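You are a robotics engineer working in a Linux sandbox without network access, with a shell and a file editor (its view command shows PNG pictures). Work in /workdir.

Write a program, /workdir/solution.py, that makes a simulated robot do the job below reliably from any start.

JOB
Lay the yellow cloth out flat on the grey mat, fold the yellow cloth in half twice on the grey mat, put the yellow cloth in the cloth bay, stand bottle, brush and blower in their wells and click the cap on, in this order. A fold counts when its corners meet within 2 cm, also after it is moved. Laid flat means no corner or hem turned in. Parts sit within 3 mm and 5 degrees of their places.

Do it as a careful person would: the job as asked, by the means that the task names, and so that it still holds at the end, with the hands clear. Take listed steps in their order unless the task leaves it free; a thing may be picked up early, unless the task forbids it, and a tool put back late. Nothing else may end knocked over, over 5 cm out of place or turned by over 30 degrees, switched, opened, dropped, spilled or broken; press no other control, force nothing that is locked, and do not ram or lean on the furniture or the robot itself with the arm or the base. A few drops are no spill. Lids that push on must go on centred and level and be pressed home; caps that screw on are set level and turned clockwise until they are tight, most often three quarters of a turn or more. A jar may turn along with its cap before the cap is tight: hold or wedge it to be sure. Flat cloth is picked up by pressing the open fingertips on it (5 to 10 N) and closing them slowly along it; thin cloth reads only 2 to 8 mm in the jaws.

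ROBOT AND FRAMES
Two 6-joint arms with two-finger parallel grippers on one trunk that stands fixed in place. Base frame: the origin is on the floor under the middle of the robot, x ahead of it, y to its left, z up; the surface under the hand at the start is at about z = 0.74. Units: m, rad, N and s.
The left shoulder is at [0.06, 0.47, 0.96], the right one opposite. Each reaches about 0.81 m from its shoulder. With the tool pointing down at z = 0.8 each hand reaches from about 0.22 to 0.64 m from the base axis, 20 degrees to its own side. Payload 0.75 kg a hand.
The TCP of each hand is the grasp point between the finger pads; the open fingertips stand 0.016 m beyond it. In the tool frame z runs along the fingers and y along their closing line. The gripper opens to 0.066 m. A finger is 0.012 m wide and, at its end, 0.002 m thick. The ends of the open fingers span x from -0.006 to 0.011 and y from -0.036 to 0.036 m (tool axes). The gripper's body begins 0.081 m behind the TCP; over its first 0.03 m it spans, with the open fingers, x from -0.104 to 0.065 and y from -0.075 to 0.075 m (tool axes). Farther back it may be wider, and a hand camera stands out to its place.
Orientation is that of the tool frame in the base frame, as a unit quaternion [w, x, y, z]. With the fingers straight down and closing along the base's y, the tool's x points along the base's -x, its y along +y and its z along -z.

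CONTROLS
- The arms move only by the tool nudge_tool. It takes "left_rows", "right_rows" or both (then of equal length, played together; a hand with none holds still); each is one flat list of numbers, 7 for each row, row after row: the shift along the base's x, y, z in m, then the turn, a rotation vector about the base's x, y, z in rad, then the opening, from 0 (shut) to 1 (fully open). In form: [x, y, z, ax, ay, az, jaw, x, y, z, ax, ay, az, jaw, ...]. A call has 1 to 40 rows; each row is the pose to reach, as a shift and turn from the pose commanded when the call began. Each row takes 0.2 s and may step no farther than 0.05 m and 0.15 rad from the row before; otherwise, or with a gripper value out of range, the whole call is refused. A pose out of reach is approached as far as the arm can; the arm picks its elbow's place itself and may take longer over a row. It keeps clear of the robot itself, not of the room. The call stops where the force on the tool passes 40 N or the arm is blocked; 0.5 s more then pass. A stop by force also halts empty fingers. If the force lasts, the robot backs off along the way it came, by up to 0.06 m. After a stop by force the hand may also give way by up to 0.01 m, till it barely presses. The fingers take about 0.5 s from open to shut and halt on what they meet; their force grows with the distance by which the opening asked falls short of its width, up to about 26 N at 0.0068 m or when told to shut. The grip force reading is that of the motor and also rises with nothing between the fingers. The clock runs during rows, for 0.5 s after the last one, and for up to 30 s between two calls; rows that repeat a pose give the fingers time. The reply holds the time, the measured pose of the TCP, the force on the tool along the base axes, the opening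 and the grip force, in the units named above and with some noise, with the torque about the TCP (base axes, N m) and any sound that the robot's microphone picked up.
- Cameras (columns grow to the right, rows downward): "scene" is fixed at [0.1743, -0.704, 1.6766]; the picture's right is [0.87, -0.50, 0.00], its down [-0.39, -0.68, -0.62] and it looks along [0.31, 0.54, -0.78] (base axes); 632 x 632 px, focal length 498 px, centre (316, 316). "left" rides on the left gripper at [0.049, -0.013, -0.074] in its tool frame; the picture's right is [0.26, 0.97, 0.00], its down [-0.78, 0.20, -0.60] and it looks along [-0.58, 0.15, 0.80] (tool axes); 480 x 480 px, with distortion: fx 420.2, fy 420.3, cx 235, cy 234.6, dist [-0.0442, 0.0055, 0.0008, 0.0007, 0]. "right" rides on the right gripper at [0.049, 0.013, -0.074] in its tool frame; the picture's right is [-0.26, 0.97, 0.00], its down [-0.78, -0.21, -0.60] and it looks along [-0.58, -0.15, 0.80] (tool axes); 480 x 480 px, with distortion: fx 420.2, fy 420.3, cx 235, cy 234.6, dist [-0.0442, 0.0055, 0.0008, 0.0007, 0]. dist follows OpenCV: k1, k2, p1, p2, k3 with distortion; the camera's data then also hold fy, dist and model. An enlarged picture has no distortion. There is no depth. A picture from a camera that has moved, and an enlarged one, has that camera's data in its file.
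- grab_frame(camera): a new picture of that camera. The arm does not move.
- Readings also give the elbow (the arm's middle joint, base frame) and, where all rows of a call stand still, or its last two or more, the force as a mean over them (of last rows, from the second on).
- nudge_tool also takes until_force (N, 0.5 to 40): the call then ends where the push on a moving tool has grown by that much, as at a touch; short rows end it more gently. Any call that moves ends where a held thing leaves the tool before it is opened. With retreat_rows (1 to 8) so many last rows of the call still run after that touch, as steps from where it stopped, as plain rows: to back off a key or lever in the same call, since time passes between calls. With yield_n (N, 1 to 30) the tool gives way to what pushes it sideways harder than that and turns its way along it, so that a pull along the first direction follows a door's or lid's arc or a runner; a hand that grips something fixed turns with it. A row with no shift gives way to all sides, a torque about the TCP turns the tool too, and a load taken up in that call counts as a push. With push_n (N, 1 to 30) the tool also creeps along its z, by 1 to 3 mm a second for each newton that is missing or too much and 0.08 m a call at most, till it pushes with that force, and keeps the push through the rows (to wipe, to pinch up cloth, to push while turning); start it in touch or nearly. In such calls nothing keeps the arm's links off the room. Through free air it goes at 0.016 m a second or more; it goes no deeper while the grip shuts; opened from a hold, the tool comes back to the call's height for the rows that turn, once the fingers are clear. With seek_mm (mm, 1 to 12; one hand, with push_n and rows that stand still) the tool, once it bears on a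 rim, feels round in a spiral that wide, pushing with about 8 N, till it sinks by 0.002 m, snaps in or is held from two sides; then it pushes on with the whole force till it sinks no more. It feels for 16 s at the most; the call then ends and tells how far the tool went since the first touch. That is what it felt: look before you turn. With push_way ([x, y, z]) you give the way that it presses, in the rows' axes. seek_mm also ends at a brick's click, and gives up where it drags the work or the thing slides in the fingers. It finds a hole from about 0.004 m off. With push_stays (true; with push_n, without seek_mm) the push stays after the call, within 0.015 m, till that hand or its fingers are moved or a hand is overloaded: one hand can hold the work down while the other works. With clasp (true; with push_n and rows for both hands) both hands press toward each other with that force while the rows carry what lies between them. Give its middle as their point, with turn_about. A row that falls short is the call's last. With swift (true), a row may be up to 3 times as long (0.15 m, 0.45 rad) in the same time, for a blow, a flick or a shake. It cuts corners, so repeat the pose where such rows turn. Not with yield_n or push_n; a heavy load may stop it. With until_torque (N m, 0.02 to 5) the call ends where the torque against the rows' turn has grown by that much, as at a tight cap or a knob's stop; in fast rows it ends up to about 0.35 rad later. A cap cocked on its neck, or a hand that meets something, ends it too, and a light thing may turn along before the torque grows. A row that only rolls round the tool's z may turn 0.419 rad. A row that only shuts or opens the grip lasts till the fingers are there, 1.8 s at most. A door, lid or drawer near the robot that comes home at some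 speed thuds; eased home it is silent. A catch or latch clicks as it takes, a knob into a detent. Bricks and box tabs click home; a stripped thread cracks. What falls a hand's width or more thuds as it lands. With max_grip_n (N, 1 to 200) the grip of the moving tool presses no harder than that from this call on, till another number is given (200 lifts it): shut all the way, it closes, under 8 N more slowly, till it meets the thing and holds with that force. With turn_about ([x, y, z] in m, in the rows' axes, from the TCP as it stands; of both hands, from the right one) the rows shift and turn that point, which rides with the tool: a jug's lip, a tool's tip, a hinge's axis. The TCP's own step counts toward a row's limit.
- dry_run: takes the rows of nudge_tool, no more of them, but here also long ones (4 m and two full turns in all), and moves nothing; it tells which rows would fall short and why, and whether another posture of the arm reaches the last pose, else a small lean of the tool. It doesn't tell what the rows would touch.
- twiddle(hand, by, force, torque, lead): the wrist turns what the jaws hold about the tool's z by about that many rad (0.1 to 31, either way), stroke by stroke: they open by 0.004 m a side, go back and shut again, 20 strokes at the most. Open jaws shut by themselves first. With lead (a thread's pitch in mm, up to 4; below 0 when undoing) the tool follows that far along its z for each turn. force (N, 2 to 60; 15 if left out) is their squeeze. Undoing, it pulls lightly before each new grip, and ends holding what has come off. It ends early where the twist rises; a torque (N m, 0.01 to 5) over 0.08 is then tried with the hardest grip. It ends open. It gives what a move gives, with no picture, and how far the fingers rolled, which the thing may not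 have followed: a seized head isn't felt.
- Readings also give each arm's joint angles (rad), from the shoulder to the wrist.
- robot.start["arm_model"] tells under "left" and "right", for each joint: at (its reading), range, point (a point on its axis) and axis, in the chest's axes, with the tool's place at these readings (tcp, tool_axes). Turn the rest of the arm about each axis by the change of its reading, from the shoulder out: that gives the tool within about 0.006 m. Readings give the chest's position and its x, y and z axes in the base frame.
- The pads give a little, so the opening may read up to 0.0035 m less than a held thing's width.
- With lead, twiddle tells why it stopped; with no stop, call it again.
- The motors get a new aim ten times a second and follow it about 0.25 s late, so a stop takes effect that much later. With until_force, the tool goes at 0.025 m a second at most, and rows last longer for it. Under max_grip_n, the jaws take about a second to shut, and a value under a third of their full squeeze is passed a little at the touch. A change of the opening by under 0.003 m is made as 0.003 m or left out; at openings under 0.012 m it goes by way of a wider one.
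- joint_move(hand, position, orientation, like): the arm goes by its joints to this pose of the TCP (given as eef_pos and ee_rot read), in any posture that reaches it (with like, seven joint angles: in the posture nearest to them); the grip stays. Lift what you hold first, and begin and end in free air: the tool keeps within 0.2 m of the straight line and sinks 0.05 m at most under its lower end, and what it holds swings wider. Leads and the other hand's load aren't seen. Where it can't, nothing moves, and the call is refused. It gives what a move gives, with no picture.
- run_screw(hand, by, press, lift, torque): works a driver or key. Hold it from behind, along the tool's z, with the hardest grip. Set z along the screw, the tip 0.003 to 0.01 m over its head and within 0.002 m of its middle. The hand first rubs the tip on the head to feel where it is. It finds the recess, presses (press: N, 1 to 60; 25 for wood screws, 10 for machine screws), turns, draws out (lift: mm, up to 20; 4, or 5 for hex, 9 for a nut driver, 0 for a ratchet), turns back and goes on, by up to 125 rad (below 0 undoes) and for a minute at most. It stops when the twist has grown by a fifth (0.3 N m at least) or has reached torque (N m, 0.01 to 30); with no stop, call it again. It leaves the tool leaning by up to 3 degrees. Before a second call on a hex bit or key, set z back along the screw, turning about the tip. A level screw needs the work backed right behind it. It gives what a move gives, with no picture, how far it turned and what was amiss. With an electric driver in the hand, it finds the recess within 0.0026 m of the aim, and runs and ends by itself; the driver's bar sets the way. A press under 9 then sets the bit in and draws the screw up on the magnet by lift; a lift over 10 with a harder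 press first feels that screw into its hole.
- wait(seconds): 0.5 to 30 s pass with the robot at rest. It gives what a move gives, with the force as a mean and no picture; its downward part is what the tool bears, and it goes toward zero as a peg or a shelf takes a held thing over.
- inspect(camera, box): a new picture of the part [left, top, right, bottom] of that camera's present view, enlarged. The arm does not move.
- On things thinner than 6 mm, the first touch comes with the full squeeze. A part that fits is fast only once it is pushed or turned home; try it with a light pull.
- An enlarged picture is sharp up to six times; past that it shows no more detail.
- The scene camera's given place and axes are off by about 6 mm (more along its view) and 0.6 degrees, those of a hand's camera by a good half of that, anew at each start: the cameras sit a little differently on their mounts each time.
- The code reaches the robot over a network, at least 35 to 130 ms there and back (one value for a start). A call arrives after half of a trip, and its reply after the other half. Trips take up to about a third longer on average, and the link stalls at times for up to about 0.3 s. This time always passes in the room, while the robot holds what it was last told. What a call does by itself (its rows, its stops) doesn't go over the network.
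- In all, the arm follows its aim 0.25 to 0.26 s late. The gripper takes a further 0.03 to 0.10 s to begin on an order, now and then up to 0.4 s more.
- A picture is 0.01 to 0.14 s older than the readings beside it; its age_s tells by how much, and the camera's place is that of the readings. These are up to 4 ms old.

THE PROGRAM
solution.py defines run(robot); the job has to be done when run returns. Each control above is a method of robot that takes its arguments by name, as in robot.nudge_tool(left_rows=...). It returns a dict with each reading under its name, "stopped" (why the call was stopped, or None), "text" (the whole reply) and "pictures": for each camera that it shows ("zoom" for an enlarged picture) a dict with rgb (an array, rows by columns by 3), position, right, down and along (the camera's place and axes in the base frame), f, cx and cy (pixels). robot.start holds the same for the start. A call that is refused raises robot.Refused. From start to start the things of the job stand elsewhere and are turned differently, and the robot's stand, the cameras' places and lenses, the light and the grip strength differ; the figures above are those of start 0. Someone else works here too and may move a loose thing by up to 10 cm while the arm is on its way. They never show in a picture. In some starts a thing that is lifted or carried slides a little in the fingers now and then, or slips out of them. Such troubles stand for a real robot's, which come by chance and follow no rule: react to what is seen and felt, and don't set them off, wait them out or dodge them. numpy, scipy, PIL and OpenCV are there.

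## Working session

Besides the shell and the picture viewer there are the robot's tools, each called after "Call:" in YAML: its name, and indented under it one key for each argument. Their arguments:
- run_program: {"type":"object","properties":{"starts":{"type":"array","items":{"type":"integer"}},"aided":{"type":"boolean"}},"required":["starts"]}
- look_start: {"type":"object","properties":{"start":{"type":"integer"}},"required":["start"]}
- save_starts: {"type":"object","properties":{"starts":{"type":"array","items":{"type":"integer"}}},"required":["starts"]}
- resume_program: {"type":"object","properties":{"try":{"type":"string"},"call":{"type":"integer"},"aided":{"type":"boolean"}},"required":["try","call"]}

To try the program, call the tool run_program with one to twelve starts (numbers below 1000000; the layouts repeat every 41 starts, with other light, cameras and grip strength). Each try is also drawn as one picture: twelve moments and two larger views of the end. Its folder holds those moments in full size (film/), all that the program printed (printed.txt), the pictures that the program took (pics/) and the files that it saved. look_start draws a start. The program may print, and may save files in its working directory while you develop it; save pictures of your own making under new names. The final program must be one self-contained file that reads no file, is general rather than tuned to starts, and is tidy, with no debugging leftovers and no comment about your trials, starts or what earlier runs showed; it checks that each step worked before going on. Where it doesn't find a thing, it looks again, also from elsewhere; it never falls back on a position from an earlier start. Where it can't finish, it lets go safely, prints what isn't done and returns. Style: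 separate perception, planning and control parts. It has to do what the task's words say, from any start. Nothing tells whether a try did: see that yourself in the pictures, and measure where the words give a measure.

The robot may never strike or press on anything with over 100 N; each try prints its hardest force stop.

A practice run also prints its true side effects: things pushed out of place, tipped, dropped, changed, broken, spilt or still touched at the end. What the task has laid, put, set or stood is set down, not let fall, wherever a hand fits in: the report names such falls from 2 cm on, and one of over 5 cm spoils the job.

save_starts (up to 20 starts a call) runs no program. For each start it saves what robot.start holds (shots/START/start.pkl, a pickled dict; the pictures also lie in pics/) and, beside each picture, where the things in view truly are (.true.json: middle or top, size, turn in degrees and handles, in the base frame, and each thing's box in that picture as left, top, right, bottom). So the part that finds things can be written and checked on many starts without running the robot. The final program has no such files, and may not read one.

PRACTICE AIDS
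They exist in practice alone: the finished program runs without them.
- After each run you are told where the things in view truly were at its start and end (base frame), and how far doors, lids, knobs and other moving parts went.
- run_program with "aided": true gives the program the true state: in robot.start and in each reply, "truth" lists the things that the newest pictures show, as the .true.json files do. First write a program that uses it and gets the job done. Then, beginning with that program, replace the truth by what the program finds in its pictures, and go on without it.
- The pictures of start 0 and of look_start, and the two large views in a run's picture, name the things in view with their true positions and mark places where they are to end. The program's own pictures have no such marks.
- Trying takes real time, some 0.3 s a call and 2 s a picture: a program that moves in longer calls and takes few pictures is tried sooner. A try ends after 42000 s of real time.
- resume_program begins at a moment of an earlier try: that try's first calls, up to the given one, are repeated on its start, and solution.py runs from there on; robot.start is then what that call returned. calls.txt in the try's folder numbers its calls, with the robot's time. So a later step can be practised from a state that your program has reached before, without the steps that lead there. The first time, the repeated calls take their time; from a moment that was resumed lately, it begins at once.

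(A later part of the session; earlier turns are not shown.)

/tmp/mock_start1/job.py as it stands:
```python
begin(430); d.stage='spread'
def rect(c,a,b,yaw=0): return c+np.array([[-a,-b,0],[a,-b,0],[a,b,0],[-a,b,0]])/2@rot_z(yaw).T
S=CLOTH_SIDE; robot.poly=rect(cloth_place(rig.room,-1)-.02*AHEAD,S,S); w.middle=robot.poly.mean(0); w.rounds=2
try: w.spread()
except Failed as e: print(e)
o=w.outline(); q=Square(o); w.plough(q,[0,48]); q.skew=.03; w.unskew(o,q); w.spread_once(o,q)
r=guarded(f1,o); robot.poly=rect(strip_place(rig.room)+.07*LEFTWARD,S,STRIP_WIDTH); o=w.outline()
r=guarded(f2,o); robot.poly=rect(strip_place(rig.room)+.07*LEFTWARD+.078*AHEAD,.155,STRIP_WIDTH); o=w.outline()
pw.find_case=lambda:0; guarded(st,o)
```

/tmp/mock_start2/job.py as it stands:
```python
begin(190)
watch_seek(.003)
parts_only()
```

```bash
cd /workdir; cat src/o_parts.py
```

```text
# ======================================================================================================
# Control: the parts
# ======================================================================================================
class PartWork:
    """Finds the parts, moves them out of the cloth's way, and seats them; all with the right hand."""
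    SQUEEZE = {"bottle": 16, "brush": 14, "blower": 7, "cap": 14}
    # Where a missing part is looked for: x and y in the case's frame, and the swing of the view.
    SEARCH = [(-0.13, -0.12, -0.9), (-0.13, 0.1, 0.9), (-0.14, 0.0, 0.0), (0.05, 0.0, 0.0), (0.0, 0.25, 0.3), (0.0, -0.22, -0.3),
              (0.2, 0.0, 0.0), (-0.1, 0.4, 0.5)]

    def __init__(self, rig, views):
        self.rig, self.room, self.calibration = rig, rig.room, rig.calibration
        self.held = None  # the pose of the part in the hand, in the tool's frame
        self.seated = []
        self.heard_before = 0  # how many sounds had been heard before a part was last taken
        self.overview = [Sight(view, self.calibration) for view in views if view.camera == "right"][:4]
        for name in ("blower", "bottle", "brush", "cap"):
            part = locate_part(name, self.overview, self.room)
            if part is not None:
                self.room.parts[name] = part
                for sight in self.overview:
                    sight.hide(part)

    # ------------------------------------------------------------------------------------------ looking
    def sights(self, views, name):
        return [Sight(view, self.calibration, [part for part in self.room.parts.values() if part.name != name]) for view in views]

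    def look_at(self, name, target, distance, **how):
        return self.sights(self.rig.sight({"right": target}, distance, **how), name)

    def search(self, name):
        """Look for a part where it last was, then all round the case."""
        last = self.room.parts.get(name)
        looks = [(self.calibration.case([x, y, TABLE]), swing) for x, y, swing in self.SEARCH]
        for target, swing in ([] if last is None else [(at_height(last.middle, TABLE), 0.0)]) + looks:
            sights = self.look_at(name, target, 0.34, swing=swing, tilt=-0.2)
            part = locate_part(name, sights, self.room) if sights else None
            if part is not None:
                self.room.parts[name] = part
                return part
        self.room.parts.pop(name, None)
        raise Failed(f"the {name} is not to be seen")

    def examine(self, name):
        """The part as a close look shows it; the cap's open end is told from its darkness."""
        part = self.room.parts.get(name) or self.search(name)
        for _ in range(3):
            swings = [0.0]
            if name == "cap" and part.lying:
                swings = [wrap(bearing(way * part.axis) - bearing(part.middle - SHOULDER["right"])) for way in (1, -1)]
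            sights = [sight for swing in swings for sight in
                      self.look_at(name, part.middle, 0.2, swing=np.clip(swing, -2.5, 2.5), tilt=0.15 if len(swings) > 1 else -0.2)]
            seen = locate_part(name, sights, self.room, part) if sights else part
            if seen is not None and (norm(seen.middle - part.middle) < 0.03 or name != "cap"):
                self.room.parts[name] = right_way_round(sights, seen, self.room.case) if name == "cap" else seen
                return self.room.parts[name]
            part = self.room.parts[name] = seen or self.search(name)
        raise Failed(f"the {name} does not stay in its place")

    # ------------------------------------------------------------------------------------------- moving
    def go_over(self, pose, **options):
        self.rig.travel({"right": self.rig.arm("right").joints(pose)}, hold=1, **options)

    def holds(self, part):
        give = 0.014 if part.name == "blower" else 0.004
        return 2 * part.radii[1] - give < self.rig.opening["right"] < 2 * part.radii[1] + 0.003

    def pick(self, grip):
        """Look once more from over the part, take it and lift it."""
        rig, name = self.rig, grip.part.name
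        self.go_over(grip.backed(grip.pose), jaws={"right": grip.opening / JAW_SPAN})
        part = follow_part(self.sights([rig.learn("right")], name), grip.part)
        if part is None:
            raise Failed(f"the {name} is no longer there")
        self.room.parts[name], grip = part, grip.on(part)
        rig.settle({"right": grip.backed(grip.pose)}, 0.003, 1)
        near = grip.pose.shifted(-0.004 * grip.pose.r[:, 2])
        stopped = rig.glide({"right": [near]}, 0.07)
        if stopped or rig.tool("right").gap(near)[0] > 0.007:
            rig.glide({"right": [grip.backed(grip.pose)]}, 0.07)
            raise Failed(f"something is in the way of the fingers at the {name}")
        rig.settle({"right": grip.pose}, 0.001, 2)
        rig.grip({"right": 0.0}, 1, max_grip_n=self.SQUEEZE[name])
        tool = rig.tool("right")
        held = tool.inv() @ part.pose
        planned = grip.pose.inv() @ part.pose
        self.held = Pose([held.p[0], 0.0, held.p[2]], planned.r)
        if not self.holds(part):
            self.let_go(grip)
            raise Failed(f"the grip missed the {name}")
        del self.room.parts[name]
        self.look_in_hand(part, False)
        rig.load["right"] = np.column_stack([self.held(part.hull()), np.zeros(len(part.hull()))])
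        rig.glide({"right": [tool.shifted((BAY_FLOOR + CARRY - part.bottom) * UP)]}, 0.08)

    def look_in_hand(self, part, lifted=True):
        """Measure how the part sits in the fingers and, over the wells, where the case is."""
        if not self.holds(part):
            raise Failed(f"the {part.name} has slipped out")
        tool = self.rig.tool("right")
        part, (sight,) = Part(part.name, tool @ self.held), self.sights([self.rig.look("right")], part.name)
        if self.room.pushed_case and norm(self.room.case.inv()(part.middle)[:2] - [0.128, 0]) < 0.08:
            sight.hide(part)
            self.room.pushed_case = follow_case(sight, self.room.case) or self.room.case
        self.held = tool.inv() @ held_part(sight, part, tool, lifted).pose

    def let_go(self, grip):
        rig = self.rig
        self.room.parts[grip.part.name] = Part(grip.part.name, rig.tool("right") @ self.held)
        self.held = rig.load["right"] = None
        rig.grip({"right": grip.opening / JAW_SPAN}, 2, max_grip_n=200)
        rig.withdraw(["right"], grip.reach)

    def move(self, part, places):
        """Take a part to the first of the places that the arm can; a seat is felt into."""
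        rig = self.rig
        plan = plan_move(self.room, rig.joints, part, places)
        if plan is None:
            return None
        grip, place, pose = plan
        self.pick(grip)
        try:
            self.go_over(aligned(pose, self.held, place).shifted(CARRY * UP), speed=0.15)
            self.look_in_hand(part)
            rig.glide({"right": [aligned(pose, self.held, place).shifted(LIFT * UP)]}, 0.08)
            self.look_in_hand(part)
            self.lower(place, pose)
        except Failed:
            self.set_aside(grip)
            raise
        self.let_go(grip)
        return place

    def lower(self, place, pose):
        rig = self.rig
        if place.bottom > BOARD_TOP + 0.002:
            return self.sink(place.name, pose)
        pose = aligned(pose, self.held, place)
        rig.glide({"right": [pose.shifted(0.006 * UP)]}, 0.06)
        rig.settle({"right": pose.shifted(0.004 * UP)}, 0.002, 1)
        rig.glide({"right": [pose.shifted(-0.002 * UP)]}, 0.025)

    def descend(self, pose):
        """Go down to a pose in steps, each aimed anew, or until the part bears. The fingers stay over the wells."""
        rig, friction = self.rig, 3.0
        bottom = max(pose.p[2] - 0.002, CASE_TOP + 0.003 - (pose.r @ TIP)[2])
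        for step in range(12):
            height, push = rig.tool("right").p[2], rig.force["right"][2]
            if height < bottom + 0.003 or push > friction + 3.5 and step:
                break
            friction = np.clip(push, friction, 6.5) if step < 3 else friction
            rig.glide({"right": [Pose(at_height(pose.p, max(bottom, height - (0.005 if step < 5 else 0.008))), pose.r)]}, 0.03)

    def sink(self, name, pose):
        """Lower the held part into its well, or the cap over the nozzle; where it lands on the rim, look and try again."""
        for x, y in 0.0017 * np.array([(0, 0), (0, 0), (1, 0), (-1, 0), (0, 1), (0, -1)]):
            seat = seat_of(self.room, name)
            self.descend(aligned(pose, self.held, seat).shifted([x, y, 0]))
            self.look_in_hand(seat)
            if (self.rig.tool("right") @ self.held).p[2] < seat.pose.p[2] + PAST_THE_RIM[name]:
                return
            self.rig.glide({"right": [aligned(pose, self.held, seat).shifted((LIFT + 0.005) * UP)]}, 0.04)
            self.look_in_hand(seat)
        raise Failed(f"the {name} does not go in")

    def set_aside(self, grip):
        """After a failure: set what is still in the fingers down at a bare place, and let go."""
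        rig, part = self.rig, grip.part
        if rig.opening["right"] > 0.003:
            tool = rig.tool("right")
            now = Part(part.name, tool @ self.held)
            rig.glide({"right": [tool.shifted(max(0.002, BAY_FLOOR + CARRY - now.bottom) * UP)]}, 0.06)
            yaws = (None,) if abs(now.axis[2]) > 0.7 else (bearing(now.axis),)
            poses = [aligned(tool, self.held, place) for place in parking_places(self.room, part, self.overview, yaws)]
            pose = next((pose for pose in poses if grip.cost(self.room, pose, rig.joints) is not None), grip.pose)
            self.go_over(pose.shifted(CARRY * UP), speed=0.15)
            rig.glide({"right": [pose.shifted(-0.002 * UP)]}, 0.05)
            self.let_go(grip)
        else:
            self.held = rig.load["right"] = None
            rig.grip({"right": 1.0}, 1, max_grip_n=200)

    # --------------------------------------------------------------------------------------------- steps
    def park(self, part):
        """Stand a part at a bare place; if no grip allows that, lay it down so that one will."""
        yaws = tuple(bearing(self.calibration.case.r[:, 0]) + np.array([0.5, -0.5, 0.25, -0.25, 0.0]) * np.pi)
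        if not (self.move(part, parking_places(self.room, part, self.overview)[:8])
                or self.move(part, parking_places(self.room, part, self.overview, yaws)[:20])):
            raise Failed(f"the {part.name} is out of reach")

    def clear_the_way(self):
        for name in PROFILES:
            for _ in range(5):
                try:
                    if not in_the_way(self.room, self.room.parts.get(name) or self.search(name)):
                        break
                    part = self.examine(name)
                    if in_the_way(self.room, part):
                        self.park(part)
                except Failed as trouble:
                    print("clearing the way:", trouble)

    def press_cap(self, turn, push):
        """Press on the cap with the shut fingertips. Gives whether it was heard to snap home."""
        rig, top = self.rig, seat_of(self.room, "cap").pose([0, 0, PROFILES["cap"][-1][0]])
        pose = Pose(top - turn @ TIP, turn)
        if rig.tool("right").gap(pose)[0] > 0.05:
            self.go_over(pose.shifted(0.04 * UP), jaws={"right": 0.0})
        else:
            rig.glide({"right": [pose.shifted(0.03 * UP)]}, 0.08)
        rig.glide({"right": [pose.shifted(0.02 * UP)]}, 0.04, jaws={"right": 0.0}, hold=2)
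        rig.settle({"right": pose.shifted(0.012 * UP)}, 0.001, 3)
        rig.glide({"right": [pose.shifted(0.001 * UP)]}, 0.02)
        if rig.tool("right").p[2] > pose.p[2] + 0.0055:  # it sits cocked, and a light touch may right it
            push = 6
        rig.grip({"right": 0.0}, 12, push_n=push, push_way=[0, 0, -1])
        rig.send({"right": [(height * UP, LEVEL, 0.0) for height in np.linspace(0.012, 0.03 + push / 1000, 5)]})
        return any("snap" in sound for sound in rig.sounds[self.heard_before:])

    def click_cap(self):
        """Press the cap until it snaps. Gives whether it is then seen on the bottle."""
        turn = self.rig.tool("right").r
        for push in (25, 30, 30, 30):
            snapped = self.press_cap(turn, push)
            if not self.sits("cap", 0.004 if snapped else 0.012):
                return False
            if snapped:
                return True
        print("the cap was not heard to click")
        return self.sits("cap")

    def sits(self, name, within=0.004):
        """Whether a look shows the part home in its seat."""
        seat = seat_of(self.room, name)
        sights = self.look_at(name, seat.middle, 0.2, tilt=0.25)
        case = sights and follow_case(sights[0], self.room.case, 0.008)
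        if case:
            self.room.pushed_case = case
        else:
            self.find_case()
        seat = seat_of(self.room, name)
        seen = fit_edges(sights, seat, SEATED_PLAY) if sights and match(sights, seat) > 0.3 else None
        return (seen is not None and norm(seen.middle - seat.middle) < within
                and sights[0].match(seen, KEY_COLOURS[name][:1])[0] > 0.25)

    def find_case(self):
        """Measure where the case is now; the parts in its wells go with it."""
        room = self.room
        last = room.pushed_case = room.case
        for distance, y, swing in ((0.3, 0.0, 0.0), (0.4, 0.0, -0.4), (0.4, 0.12, 0.0), (0.4, -0.12, 0.0)):
            for sight in self.look_at(None, last([0.128, y, CASE_TOP]), distance, tilt=0.0, swing=swing):
                case = locate_case(sight, last) or follow_case(sight, last, 0.01)
                if case:
                    room.pushed_case = case
                    room.parts.update({name: seat_of(room, name) for name in self.seated})
                    return
        raise Failed("the case is not to be seen")

    def seat(self, name):
        """Bring a part to its seat, by way of standing it up if need be."""
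        troubled = False
        for _ in range(8):
            try:
                if troubled:
                    self.find_case()
                part = self.examine(name)
                if not part.upright:
                    self.park(part)
                    continue
                self.heard_before = len(self.rig.sounds)
                if not self.move(part, [seat_of(self.room, name)]):
                    raise Failed(f"the {name} is out of reach")
                if self.click_cap() if name == "cap" else self.sits(name):
                    self.seated.append(name)
                    return
            except Failed as trouble:
                print(f"seating the {name}:", trouble)
                troubled = True
        raise Failed(f"the {name} is not in its place")
```

```bash
cd /workdir; cat dev/jobs.py; cat dev/runner.py; cat dev/t_reach.py
```

```text
class TimeUp(BaseException): pass
def setup():
    global w
    robot.rig=rig; watch_parts(d)
    w=d.work=ClothWork(rig); watch_cloth(d)
    w.lax=True; w.v={}
    def after(q,r,a): d.p('   true corners',[tuple(r3(np.array(corner_truth(q,p)))) for p in (0,16,32,48)])
    d.wrap(Square,'faults',after)
    def ears(w,r,q):
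        d.events.append(dict(kind='ears',n=d.n,rim=q.rim,lack=q.lack,C=d.cloth()[0],angles=w.angles))
        d.p('   ears',r,[' '.join('%s%s'%(c[0],'-' if a is None else round(np.degrees(a))) for p,c,a in w.angles if p==k) for k in (0,16,32,48)])
    d.wrap(ClothWork,'turned_in',ears)
    d.wrap(Outline,'overlap',lambda o,r,e:d.p('overlap %.2f'%r,o.found and o.known.sum()))
    def spread0(w,*a): d.stage='spread'; d.t_spread=d.clock
    d.wrap(ClothWork,'spread',lambda w,o,*a:d.P('FLAT after %d'%(d.clock-d.t_spread),d.cloth()[1],*true_shape(d.cloth()[0]),d.n),spread0)
    def f1(w,o): d.stage='f1'; d.C0=d.cloth()[0]
    def f1b(w,r,o): K=d.cloth()[0]; o=np.argsort(K[:,0]); d.far,d.near=[p[np.argsort(d.C0[p,0])] for p in (o[2:],o[:2])]
    d.wrap(ClothWork,'fold_first',f1b,f1)
    def f2(w,o): d.stage='f2'; d.sh=sh=Sheet(o); d.K0=d.cloth()[0]; d.R=np.array([sh.ahead,sh.across,UP]).T
    d.wrap(ClothWork,'fold_second',None,f2)
    def show(what):
        K=d.cloth()[0]; m=K[d.far].mean(0)*[1,1,0]+[0,0,TABLE]; d.p(what,'far',r3((K[d.far]-m)@d.R),'near',r3((K[d.near]-m)@d.R),'near-tip',r3((K[d.near]-rig.tip('left'))@d.R),[rig.opening[h] for h in HANDS])
    plain=lib.far_corner
    def far(view,guess,*a):
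        c=plain(view,guess,*a); K=d.cloth()[0]; d.p('meet: miss',None if c is None else r3(((c-guess)@d.R)[:2]),'true',r3(((K[d.far].mean(0)-guess)@d.R)[:2]),'near-far',r3((K[d.near].mean(0)-K[d.far].mean(0))@d.R),'z',r3(rig.tip('left')[2]-TABLE)); return c
    lib.far_corner=far
    def down(w,*a): rig.look('left'); show('down')
    d.wrap(ClothWork,'let_out',lambda w,r,*a:(rig.look('left'),show('out')),down)
    def clamped(w,r,strip):
        rig.look('left'); K=d.cloth()[0]; d.p('clamped: depth',r3(r.depth),'moved',r3((K-d.K0)[d.near]@d.R),'near-tip',r3((K[d.near]-rig.tip('left'))@d.R),rig.opening['left'])
    d.wrap(ClothWork,'clamp_corner',clamped)
    def check(job,o,deep,what):
        sh=Sheet(o); K=d.cloth()[0]; R=np.array([sh.ahead,sh.across,UP]).T; info=('sheet',r3(sh.sides),r3(sh.ragged),'excess',r3(sh.excess(deep,STRIP_WIDTH)),d.n)
        d.events.append(dict(kind='fold',stage=job.stage,n=d.n,points=o.points,known=o.known,C=K,far=d.far,near=d.near))
        if job.stage==1: d.P('F1 far/near',*[r3((K[p[1]]-K[p[0]])@R) for p in (d.far,d.near)],*info)
        else:
            d.P('F2 max',max(misses(K)),'near-far',r3((K[d.near].mean(0)-K[d.far].mean(0))@R),*info); d.zoom(o.centre,.13)
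            for v in w.views: rig.magnify(v,sh.corners[2])
    d.wrap(Job,'check_fold',None,check)
    strict=Job.check_fold
    def lax(job,o,deep,what):
        try: strict(job,o,deep,what)
        except Failed as e:
            d.P('REJECTED',what)
            if not w.lax or Sheet(o).excess(deep,STRIP_WIDTH)>.05: raise
            job.stage=1 if 'first' in what else 2
    Job.check_fold=lax
    def st(w,o): d.stage='st'; d.K0=d.cloth()[0]
    d.wrap(ClothWork,'stow',None,st)
    d.wrap(ClothWork,'clamp_square',lambda w,r,sq:(rig.look('right'),d.p('clamped square',rig.opening['right'],'moved',r3((d.cloth()[0]-d.K0)[np.r_[d.far,d.near]]))))
    def bay(w,o,hands=HANDS,distance=.46,z=0):
        if z>BAY_FLOOR:
            K=d.cloth()[0]; P=rig.room.case.inv()(o.points[o.known])[:,:2]; d.P('BAY max',max(misses(K)),r3(rig.room.case.inv()(K).mean(0)),'outline',r3(P.min(0)),r3(P.max(0)),'excess',r3(Sheet(o).excess(.155,.153)),d.n)
    d.wrap(ClothWork,'outline',bay)
    d.wrap(ClothWork,'put_down',None,lambda w:d.p('FAILED',d.stage,sys.exc_info()[1],sys.exc_info()[2] and [x.name for x in traceback.extract_tb(sys.exc_info()[2])[1:] if 'devrun' not in x.filename][-4:]))
    def seat(pw,n): d.stage='parts'
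    d.wrap(PartWork,'seat',None,seat)
def corner_truth(q,place):
    C=d.cloth()[0]; c=C[norm(C-q.rim[place]).argmin()]; return c[2]-TABLE,norm((c-q.rim[place])[:2])
def begin(limit):
    global pw,job
    def watch(rig,*a,**k):
        if d.clock>limit: raise TimeUp
    d.wrap(Rig,'send',None,watch)
    dev_start(d,rig,False); setup(); job=Job(robot); job.rig=rig
    job.parts=pw=PartWork(rig,d.views); job.cloth=w
def full():
    try:
        try:
            os.environ.get('MOCK') or pw.clear_the_way(); d.p('cleared')
            job.pack_cloth()
            rig.sight({'right':rig.room.case([.13,0,.78])},.3); d.zoom(rig.room.case([0,0,.75]),.14)
            for n in PROFILES: pw.seat(n)
            d.P('DONE',job.doubts)
        except Failed as e: d.P('STOPPED',e)
        job.stand_clear()
    except TimeUp: d.P('TIME UP',d.stage)
def resume(run):
    """from the twice folded cloth of an earlier try"""
    global o,sq,case,R
    dev_resume(d,rig,run); setup(); D=load_dev(run); e=[e for e in D['events'] if e['kind']=='fold' and e['stage']==2][0]
    d.far,d.near=e['far'],e['near']; o=Outline.__new__(Outline); o.points,o.known,o.centre=e['points'],e['known'],e['points'].mean(0); sq=Sheet(o)
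    rig.room.pushed_case=case=rig.room.case; d.stage='stow'; d.K0=d.cloth()[0]
def stack(what,zoom=None,cams=()):
    if zoom is not None: d.zoom(zoom,.17)
    for c in cams: rig.look(c)
    K=rig.room.case.inv()(d.cloth()[0])[np.r_[d.far,d.near]]-[0,0,TABLE]; d.P(what,max(misses(K)),r3(K),'tip',r3(rig.room.case.inv()(rig.tip('right'))-[0,0,TABLE]),rig.opening['right'],d.cloth()[1])
def result():
    o=w.outline(['right'],.3,BAY_FLOOR+.004); stack('END',case([0,0,TABLE]))
def watch_seek(off=0.):
    plain=lib.seat_of; d.off=np.zeros(3)
    def shifted(room,name): s=plain(room,name); o=d.off; d.off=np.zeros(3); return Part(name,s.pose.shifted(o))
    lib.seat_of=shifted
    def sink0(w,n,p): d.off=off*heading(rng.uniform(0,6.3))*rng.uniform(.7,1.3); d.p('SINK',n,r3(d.off)); d.sunk=n
    d.wrap(PartWork,'sink',None,sink0)
    def rel(): return (np.round(((rig.tool('right')@pw.held).p-plain(rig.room,d.sunk).pose.p)*1e4)/10).tolist()
    def g0(rig,*a,**k):
        if 'seek_mm' in k: d.t0s=d.clock; d.at=rel()
    def g1(rig,r,*a,**k):
        if 'seek_mm' in k: d.P('SEEK',d.sunk,d.at,'->',rel(),'%.0fs'%(d.clock-d.t0s)); d.p([l for l in rig.reply['text'].split('\n') if not l.startswith(('left_','right_','clock','chest'))])
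    d.wrap(Rig,'grip',g1,g0)
def parts_only():
    try:
        try:
            for n in PROFILES: pw.seat(n)
            d.P('DONE')
        except Failed as e: d.P('STOPPED',e)
        job.stand_clear()
    except TimeUp: d.P('TIME UP',d.stage)
import sys; sys.path.insert(0,'/workdir/dev')
from devrun import *
def run(robot):
    seed=seed_of(); name=None
    for f in sorted(glob.glob(f'/workdir/queue/{seed}_*.py')):
        try: os.rename(f,f+'.taken'); name=f; break
        except OSError: pass
    code=open(name+'.taken').read() if name else open('/workdir/queue/all.py').read()
    open('job.py','w').write(code); print(name,time.strftime('%X'))
    d=Log(robot); rig=Rig(robot); G=dict(globals(),d=d,rig=rig,robot=robot,seed=seed,rng=np.random.default_rng(seed))
    try: exec(compile(open('/workdir/dev/jobs.py').read(),'jobs.py','exec'),G); exec(compile(code,'job.py','exec'),G)
    except Exception as e:
        d.P('ERR',[(f.filename.split("/")[-1],f.lineno) for f in traceback.extract_tb(sys.exc_info()[2])[1:] if 'devrun' not in f.filename],repr(e))
    finally: d.save()
import sys,time,traceback; sys.path.insert(0,'/workdir/dev')
from mock import *
BAYS=[(.473,-.47),(.423,-.42),(.423,-.52),(.473,-.52),(.473,-.42),(.473,-.37)]
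LEAF=[(.26,0,0),(.17,.01,6),(.2,.11,-19),(.185,-.1,15)]
def setup(bay,leaf):
    m=Mock(0); rig=m.rig=Rig(m); cal=rig.calibration=Calibration([bay[0]+.012,bay[1]+.35,0],[*bay,0]); room=rig.room=Room(cal); room.pushed_case=cal.case
    room.leaflet,room.leaflet_half=cal.mat@Pose([leaf[0],leaf[1],0],rot_z(np.radians(leaf[2]))),LEAFLET_HALF+.02
    w=ClothWork(rig); w.beyond=-.007; w.wider=-.014; w.high=.014; w.taut=.002; w.low=.035; w.skim=.001
    return m,rig,room,w
def rect(c,a,b,yaw=0): return c+np.array([[-a,-b,0],[a,-b,0],[a,b,0],[-a,b,0]])/2@rot_z(yaw).T
def attempt(name,f,m,w):
    t,c=m.t,time.process_time()
    try: f(); r='%s %.0f/%.1f'%(name,m.t-t,time.process_time()-c)
    except Failed as e:
        r='**%s: %s @%s**'%(name,e,[x.name for x in traceback.extract_tb(sys.exc_info()[2])[-3:]]); w.held={}; m.held={}; m.q={h:resting_joints(w.room,h) for h in HANDS}; w.rig.read(m.reply())
    return r
if __name__=='__main__':
  for bay in [BAYS[int(k)] for k in sys.argv[1]]:
    for leaf in [LEAF[int(k)] for k in sys.argv[2]]:
        m,rig,room,w=setup(bay,leaf); out=[]; S=CLOTH_SIDE
        def put(P): m.poly=P; w.middle=P.mean(0); return w.outline()
        o=put(rect(cloth_place(room,-1)-.02*AHEAD,S,S,.05)); q=Square(o)
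        w.turned=False; out.append(attempt('flip',lambda:w.spread_once(o,q),m,w)); out.append(np.round(w.worn[0][:2],3) if w.worn else None)
        o=put(rect(w.middle+.01*AHEAD,S,S,.02)); q=Square(o); out.append(attempt('lay',lambda:w.spread_once(o,q),m,w))
        o=put(rect(cloth_place(room,-1)-.02*AHEAD,S,S,.05)); q=Square(o); q.lack[::16]=.03
        out.append(attempt('draw+',lambda:w.draw(o,q,draw_goal(room,q,1,.04)),m,w))
        o=put(rect(cloth_place(room,1),S,S)); q=Square(o); q.lack[::16]=.03
        miss=''
        for sk in (.03,-.03): q.skew=sk; out.append(attempt('un',lambda:w.unskew(o,q,2*sk),m,w))
        rl=w.release; w.release=lambda *a:(out.append([np.round(h.lean[:2],2) for h in w.holds().values()]),rl(*a)); out.append(attempt('f1',lambda:w.fold_first(o),m,w)); w.release=rl
        o=put(rect(strip_place(room)+.07*LEFTWARD,S,STRIP_WIDTH)); out.append(attempt('f2',lambda:w.fold_second(o),m,w)); out.append({k:w.v.get(k) for k in ('back','share')})
        o=put(rect(strip_place(room)+.07*LEFTWARD+.078*AHEAD,.155,STRIP_WIDTH)); out.append(attempt('st',lambda:w.stow(o),m,w))
        o=put(rect(room.case.p,.155,STRIP_WIDTH)); out.append(attempt('back',lambda:w.take_back(o),m,w))
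        print(bay,leaf,np.round([cloth_place(room,-1)[0],cloth_place(room,1)[0],strip_place(room)[0]],3),*out,flush=True)
```

```bash
cd /workdir; cat src/d_cloth.py
```

```text
# ======================================================================================================
# Perception: the leaflet and the cloth
# ======================================================================================================
def ground_grid(corner, shape, cell, z):
    return at_height(np.asarray(corner) + cell * np.stack(np.indices(shape), -1), z)


def top_view(view, ground, arms):
    """The colours that a picture has at these points, and where it shows them unhidden by the robot."""
    pixels = view.project(ground)
    clear = view.shows(ground, 2) & (sample(robot_mask(view, arms).astype(np.float32), pixels) < 0.01)
    return sample(view.colours(), pixels), clear


def is_yellow(colours):
    red, blue = colours[..., 0], colours[..., 1]
    return (blue < -0.36) & (red > -0.08) & (red < 0.45)


def far_corner(view, guess, way, outward):
    """The strip's far corner near a guess, as a hand sees it past the cloth that it holds; or None."""
    along, out = np.meshgrid(np.arange(-0.03, 0.03, 0.001), np.arange(-0.02, 0.04, 0.001))
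    ground = at_height(guess + along[..., None] * way + out[..., None] * outward, TABLE + 0.005)
    cloth = ndimage.binary_opening(is_yellow(sample(view.colours(), view.project(ground))) & view.shows(ground, 2))
    if cloth.sum() < 30:
        return None
    side = np.percentile(np.where(cloth, out, -1).max(0)[cloth.any(0)], 70)
    cloth &= out > side - 0.02
    return guess + side * outward + np.median(np.where(cloth, along, -1).max(1)[cloth.any(1)]) * way


def find_leaflet(views, calibration):
    """The frame at the middle of the leaflet's foot, with x into the leaflet; None if it is not seen."""
    cell, corner, shape = 0.005, np.array([-0.05, -0.6]), (120, 240)
    ground = calibration.mat(ground_grid(corner, shape, cell, TABLE))
    white, seen = np.zeros(shape, np.float32), np.zeros(shape, np.float32)
    for view in views:
        colours, clear = top_view(view, ground, calibration.arm)
        table = table_colour(colours[clear])
        if table is not None:
            red, blue, light = (colours - table).transpose(2, 0, 1)
            white += clear & (red > 0.1) & (blue < -0.1) & (blue > -0.6) & (light > 0.05)
            seen += clear
    white /= np.maximum(seen, 1)
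    local = ground_grid(-cell * np.array([20, 52]), (41, 105), cell, 0.0)
    best = (0.25, None)
    for yaw in np.radians(np.arange(-24, 25, 1.0)):
        x, y = (local @ rot_z(yaw))[..., :2].transpose(2, 0, 1)
        pattern = np.where((x > -0.02) & (x < 0.015) & (np.abs(y) < LEAFLET_HALF + 0.03), -1.0, 0.0)
        pattern[(x > 0) & (x < 0.015) & (np.abs(y) < LEAFLET_HALF)] = 1
        scores = cv2.matchTemplate(white, pattern.astype(np.float32), cv2.TM_CCORR) / (pattern > 0).sum()
        if scores.max() > best[0]:
            index = np.array(np.unravel_index(scores.argmax(), scores.shape))
            best = (scores.max(), calibration.mat @ Pose(at_height(corner + cell * (index + [20, 52]), 0.0), rot_z(yaw)))
    return best[1]


class Tip:
    """A point where the cloth's outline turns sharply; `angles` are taken over 12, 30 and 70 mm of the outline."""

    def __init__(self, index, point, out, angles):
        self.index, self.point, self.out, self.angles = index, point, out, angles
        near, middle, far = np.degrees(angles)
        self.square = near < 125 and abs(middle - 90) < 22 and far > 65
        sharp = np.clip((150 - near) / 45, 0.1, 1)
        self.score = sharp * np.clip((135 - middle) / 35, 0.05, 1) * np.clip((150 - far) / 50, 0.2, 1)
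        self.depth = np.interp(middle, [50, 80], [0.014, 0.018])  # how far in it is pinched, and with what opening
        self.opening = np.clip(2 * self.depth * np.tan(min(angles[1], 2.0) / 2) + 0.016, 0.028, 0.046)


class Outline:
    """The cloth's outline on a level plane: what is yellow in every picture that shows it."""
    CELL, CORNER, SHAPE = 0.002, np.array([0.17, -0.75]), (360, 720)

    def __init__(self, views, calibration, z=TABLE + 0.002, detail=None):
        """With `detail`, only the surroundings of that point are traced, on a finer grid."""
        if detail is not None:
            self.CELL, self.CORNER, self.SHAPE = 0.0005, detail[:2] - 0.04, (160, 160)
        ground = ground_grid(self.CORNER, self.SHAPE, self.CELL, z)
        on_table = calibration.mat.inv()(ground)[..., 0] > -MAT_HALF - 0.022
        seen, cloth, vivid = np.zeros(self.SHAPE, bool), on_table, np.zeros(self.SHAPE, bool)
        for view in views:
            colours, clear = top_view(view, ground, calibration.arm)
            yellow = is_yellow(colours)
            seen, cloth, vivid = seen | clear, cloth & (yellow | ~clear), vivid | (clear & yellow & (colours[..., 1] < -0.7))
        labels, count = ndimage.label(ndimage.binary_closing(cloth & seen))
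        sizes = ndimage.sum(vivid, labels, np.arange(1, count + 1))
        self.found = count > 0 and sizes.max() > 25
        if not self.found:
            return
        self.mask = ndimage.binary_fill_holes(labels == sizes.argmax() + 1)
        self.area = self.mask.sum() * self.CELL ** 2
        self.centre = ground[self.mask].mean(0)
        contours = cv2.findContours(self.mask.astype(np.uint8), cv2.RETR_EXTERNAL, cv2.CHAIN_APPROX_NONE)[0]
        cells = max(contours, key=len)[:, 0, ::-1]
        rim = ndimage.gaussian_filter1d(cells.astype(float), 0.8, axis=0, mode="wrap")
        lengths = np.r_[0, np.cumsum(norm(np.diff(np.vstack([rim, rim[:1]]), axis=0)))]
        rim = resample(np.vstack([rim, rim[:1]]), np.interp(np.arange(0, lengths[-1], 1.0), lengths, np.arange(len(lengths))))
        self.known = ~ndimage.binary_dilation(~seen, iterations=3)[tuple(np.round(rim).astype(int).T)]
        self.points = at_height(self.CORNER + self.CELL * rim, TABLE)
        self.angles = [self.inner_angles(reach) for reach in (0.012, 0.03, 0.07)]
        self.tips = self.find_tips()

    def inner_angles(self, reach):
        steps = int(round(reach / self.CELL))
        back, on = (unit(np.roll(self.points, s, 0) - self.points) for s in (steps, -steps))
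        return np.arctan2(np.cross(on, back)[:, 2], (on * back).sum(1)) % (2 * np.pi), back, on

    def tip_at(self, index):
        _, back, on = self.angles[1]
        return Tip(index, self.points[index], -unit(back[index] + on[index]), [angles[0][index] for angles in self.angles])

    def find_tips(self):
        near, middle, _ = (angles[0] for angles in self.angles)
        turn = near + 0.5 * middle
        clear = ndimage.minimum_filter1d(self.known, 7, mode="wrap")
        peaks = (turn == ndimage.minimum_filter1d(turn, 17, mode="wrap")) & (near < 2.55) & (middle < 2.6) & clear
        return [self.tip_at(index) for index in np.flatnonzero(peaks)]

    def tip_near(self, point):
        """The best tip near a point, or else the nearest place on the outline."""
        near = [tip for tip in self.tips if norm(tip.point - at_height(point, TABLE)) < 0.04]
        return max(near, key=lambda tip: tip.score) if near else self.tip_at(norm(self.points - point).argmin())

    def tip_towards(self, way):
        return self.tip_near(self.points[(self.points @ way).argmax()])

    def gaps(self):
        """The middle of each stretch of the outline that no picture showed, the longest first."""
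        labels, count = ndimage.label(~self.known)
        stretches = sorted((self.points[labels == k + 1] for k in range(count)), key=len, reverse=True)
        return [stretch.mean(0) for stretch in stretches if len(stretch) > 4]

    def offset(self, point, outward, reach=0.02):
        """How far outside of a point the outline runs, over `reach` to each side of it; None if it is not seen there."""
        offsets = (self.points[self.known] - point if self.found else np.zeros((0, 3))) @ np.column_stack([outward, np.cross(UP, outward)])
        near = (np.abs(offsets) < [0.028, reach]).all(1)
        return np.median(offsets[near, 0]) if near.sum() > 0.5 * reach / self.CELL else None

    def corner(self, guess, a, b):
        """Where the edges that face the directions a and b meet, near a guess; None if they are not seen there."""
        offsets = [self.offset(guess - 0.03 * other, outward) for outward, other in ((a, b), (b, a))]
        return None if None in offsets else guess + offsets[0] * a + offsets[1] * b

    def bluntness(self, corner):
        """The sharpest angle near a corner; None if it is not all seen. A turned-in corner leaves two blunt ones."""
        near = norm(self.points - corner) < 0.024 if self.found else np.zeros(0, bool)
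        return self.inner_angles(0.005)[0][near].min() if near.sum() > 20 and self.known[near].all() else None

    def overlap(self, earlier):
        """The share of what is seen of this outline that runs along an earlier one."""
        if not self.found:
            return 0.0
        return np.mean(norm(self.points[self.known, None] - earlier.points).min(1) < 0.008) if self.known.any() else 1.0

    def between(self, a, b):
        """The outline from tip a to tip b, counter-clockwise."""
        return np.roll(self.points, -a.index, 0)[:(b.index - a.index) % len(self.points) + 1]


class Sheet:
    """Four straight edges fitted to an outline. Corners: near right, far right, far left, near left."""

    def __init__(self, outline):
        points = outline.points[outline.known]
        box = at_height(cv2.boxPoints(cv2.minAreaRect(points[:, :2].astype(np.float32))), TABLE)
        corners = box[np.argsort([bearing(corner - box.mean(0)) for corner in box])]
        for _ in range(3):
            starts, ways = corners, unit(np.roll(corners, -1, 0) - corners)
            offsets = np.einsum("nkj,kj->nk", points[:, None] - starts, np.cross(ways, UP))
            owner, lines = np.abs(offsets).argmin(1), []
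            for k in range(4):
                side = points[owner == k] if (owner == k).sum() > 5 else np.roll(corners, -k, 0)[:2]
                vx, vy, x, y = cv2.fitLine((side[:, :2] * 1000).astype(np.float32), cv2.DIST_HUBER, 1.5, 0.01, 0.001)[:, 0]
                lines.append(np.cross([x / 1000, y / 1000, 1], [vx, vy, 0]))
            meetings = np.cross(np.roll(lines, 1, 0), lines)
            if np.abs(meetings[:, 2]).min() > 0.5:
                corners = at_height(meetings[:, :2] / meetings[:, 2:], TABLE)
        self.corners, self.centre = corners, corners.mean(0)
        self.sides = norm(np.roll(corners, -1, 0) - corners)  # right, far, left, near
        self.across = unit(corners[2] + corners[3] - corners[0] - corners[1])
        self.ahead = np.cross(self.across, UP)
        self.ragged = np.abs(offsets).min(1).max()  # the outline's largest departure from the edges
        self.blunt = np.array([norm(points - corner).min() for corner in corners])  # what each corner lacks

    def excess(self, deep, wide):
        """How far the outline is from that of evenly folded cloth of this size."""
        return max(np.abs(self.sides - [deep, wide, deep, wide]).max(), 1.4 * self.ragged)


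class Square:
    """What the whole cloth would cover, laid along as much of the outline as it can be; it may be a little skew.

    Corners: near right, far right, far left, near left. The rim has 16 places from each corner on."""

    def __init__(self, outline, trusted=np.zeros(3)):
        """The edge that faces the direction `trusted` is preferred."""
        points, middles = outline.points[outline.known] - outline.centre, np.arange(-0.08, 0.08, 0.001)

        def two_edges(angle):
            along = points @ heading(angle) - middles[:, None]
            beyond = np.abs(along) - CLOTH_SIDE / 2 + 0.002
            scores = (np.exp(-(beyond / 0.005) ** 2) * (1 + 0.3 * np.sign(along) * (heading(angle) @ trusted))
                      - np.clip(beyond / 0.008 - 1, 0, 1)).sum(1)
            return scores.max(), angle, middles[scores.argmax()]
        yaw = max(np.radians(np.arange(-45, 45, 1.5)), key=lambda angle: two_edges(angle)[0] + two_edges(angle + np.pi / 2)[0])
        scores, angles, offsets = np.transpose([max(two_edges(yaw + quarter + more) for more in np.radians(np.arange(-5, 5.1, 0.25)))
                                                for quarter in (0, np.pi / 2)])
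        self.support = scores.sum() * outline.CELL / (4 * CLOTH_SIDE)  # the share of its rim that the outline follows
        signs = np.array([[-1, -1], [1, -1], [1, 1], [-1, 1]])
        self.corners = outline.centre + at_height((offsets + CLOTH_SIDE / 2 * signs) @ np.linalg.inv([heading(a)[:2] for a in angles]).T, 0)
        self.corners[:, 2] = TABLE
        self.pose = Pose(self.corners.mean(0), rot_z(angles.mean() - np.pi / 4))
        self.skew = angles[1] - angles[0] - np.pi / 2  # above zero, the near right and far left corners are too far apart
        self.rim = np.linspace(self.corners, np.roll(self.corners, -1, 0), 16, endpoint=False).transpose(1, 0, 2).reshape(-1, 3)
        self.lack = norm(self.rim[:, None] - outline.points).min(1)  # how far each place on the rim is from the cloth

    def faults(self, allowed):
        """The corners, and the worst place of each edge between them, where cloth is lacking."""
        edges = [first + 3 + self.lack[first + 3:first + 14].argmax() for first in (0, 16, 32, 48)]
        return ([place for place in (0, 16, 32, 48) if self.lack[place] > allowed + 0.001]
                + [place for place in edges if self.lack[place] > allowed and 3 < place % 16 < 13])

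    def outward(self, place):
        corner = 16 * (place // 16)
        return unit((self.rim[place] if place == corner else self.rim[corner + 8]) - self.pose.p)
```

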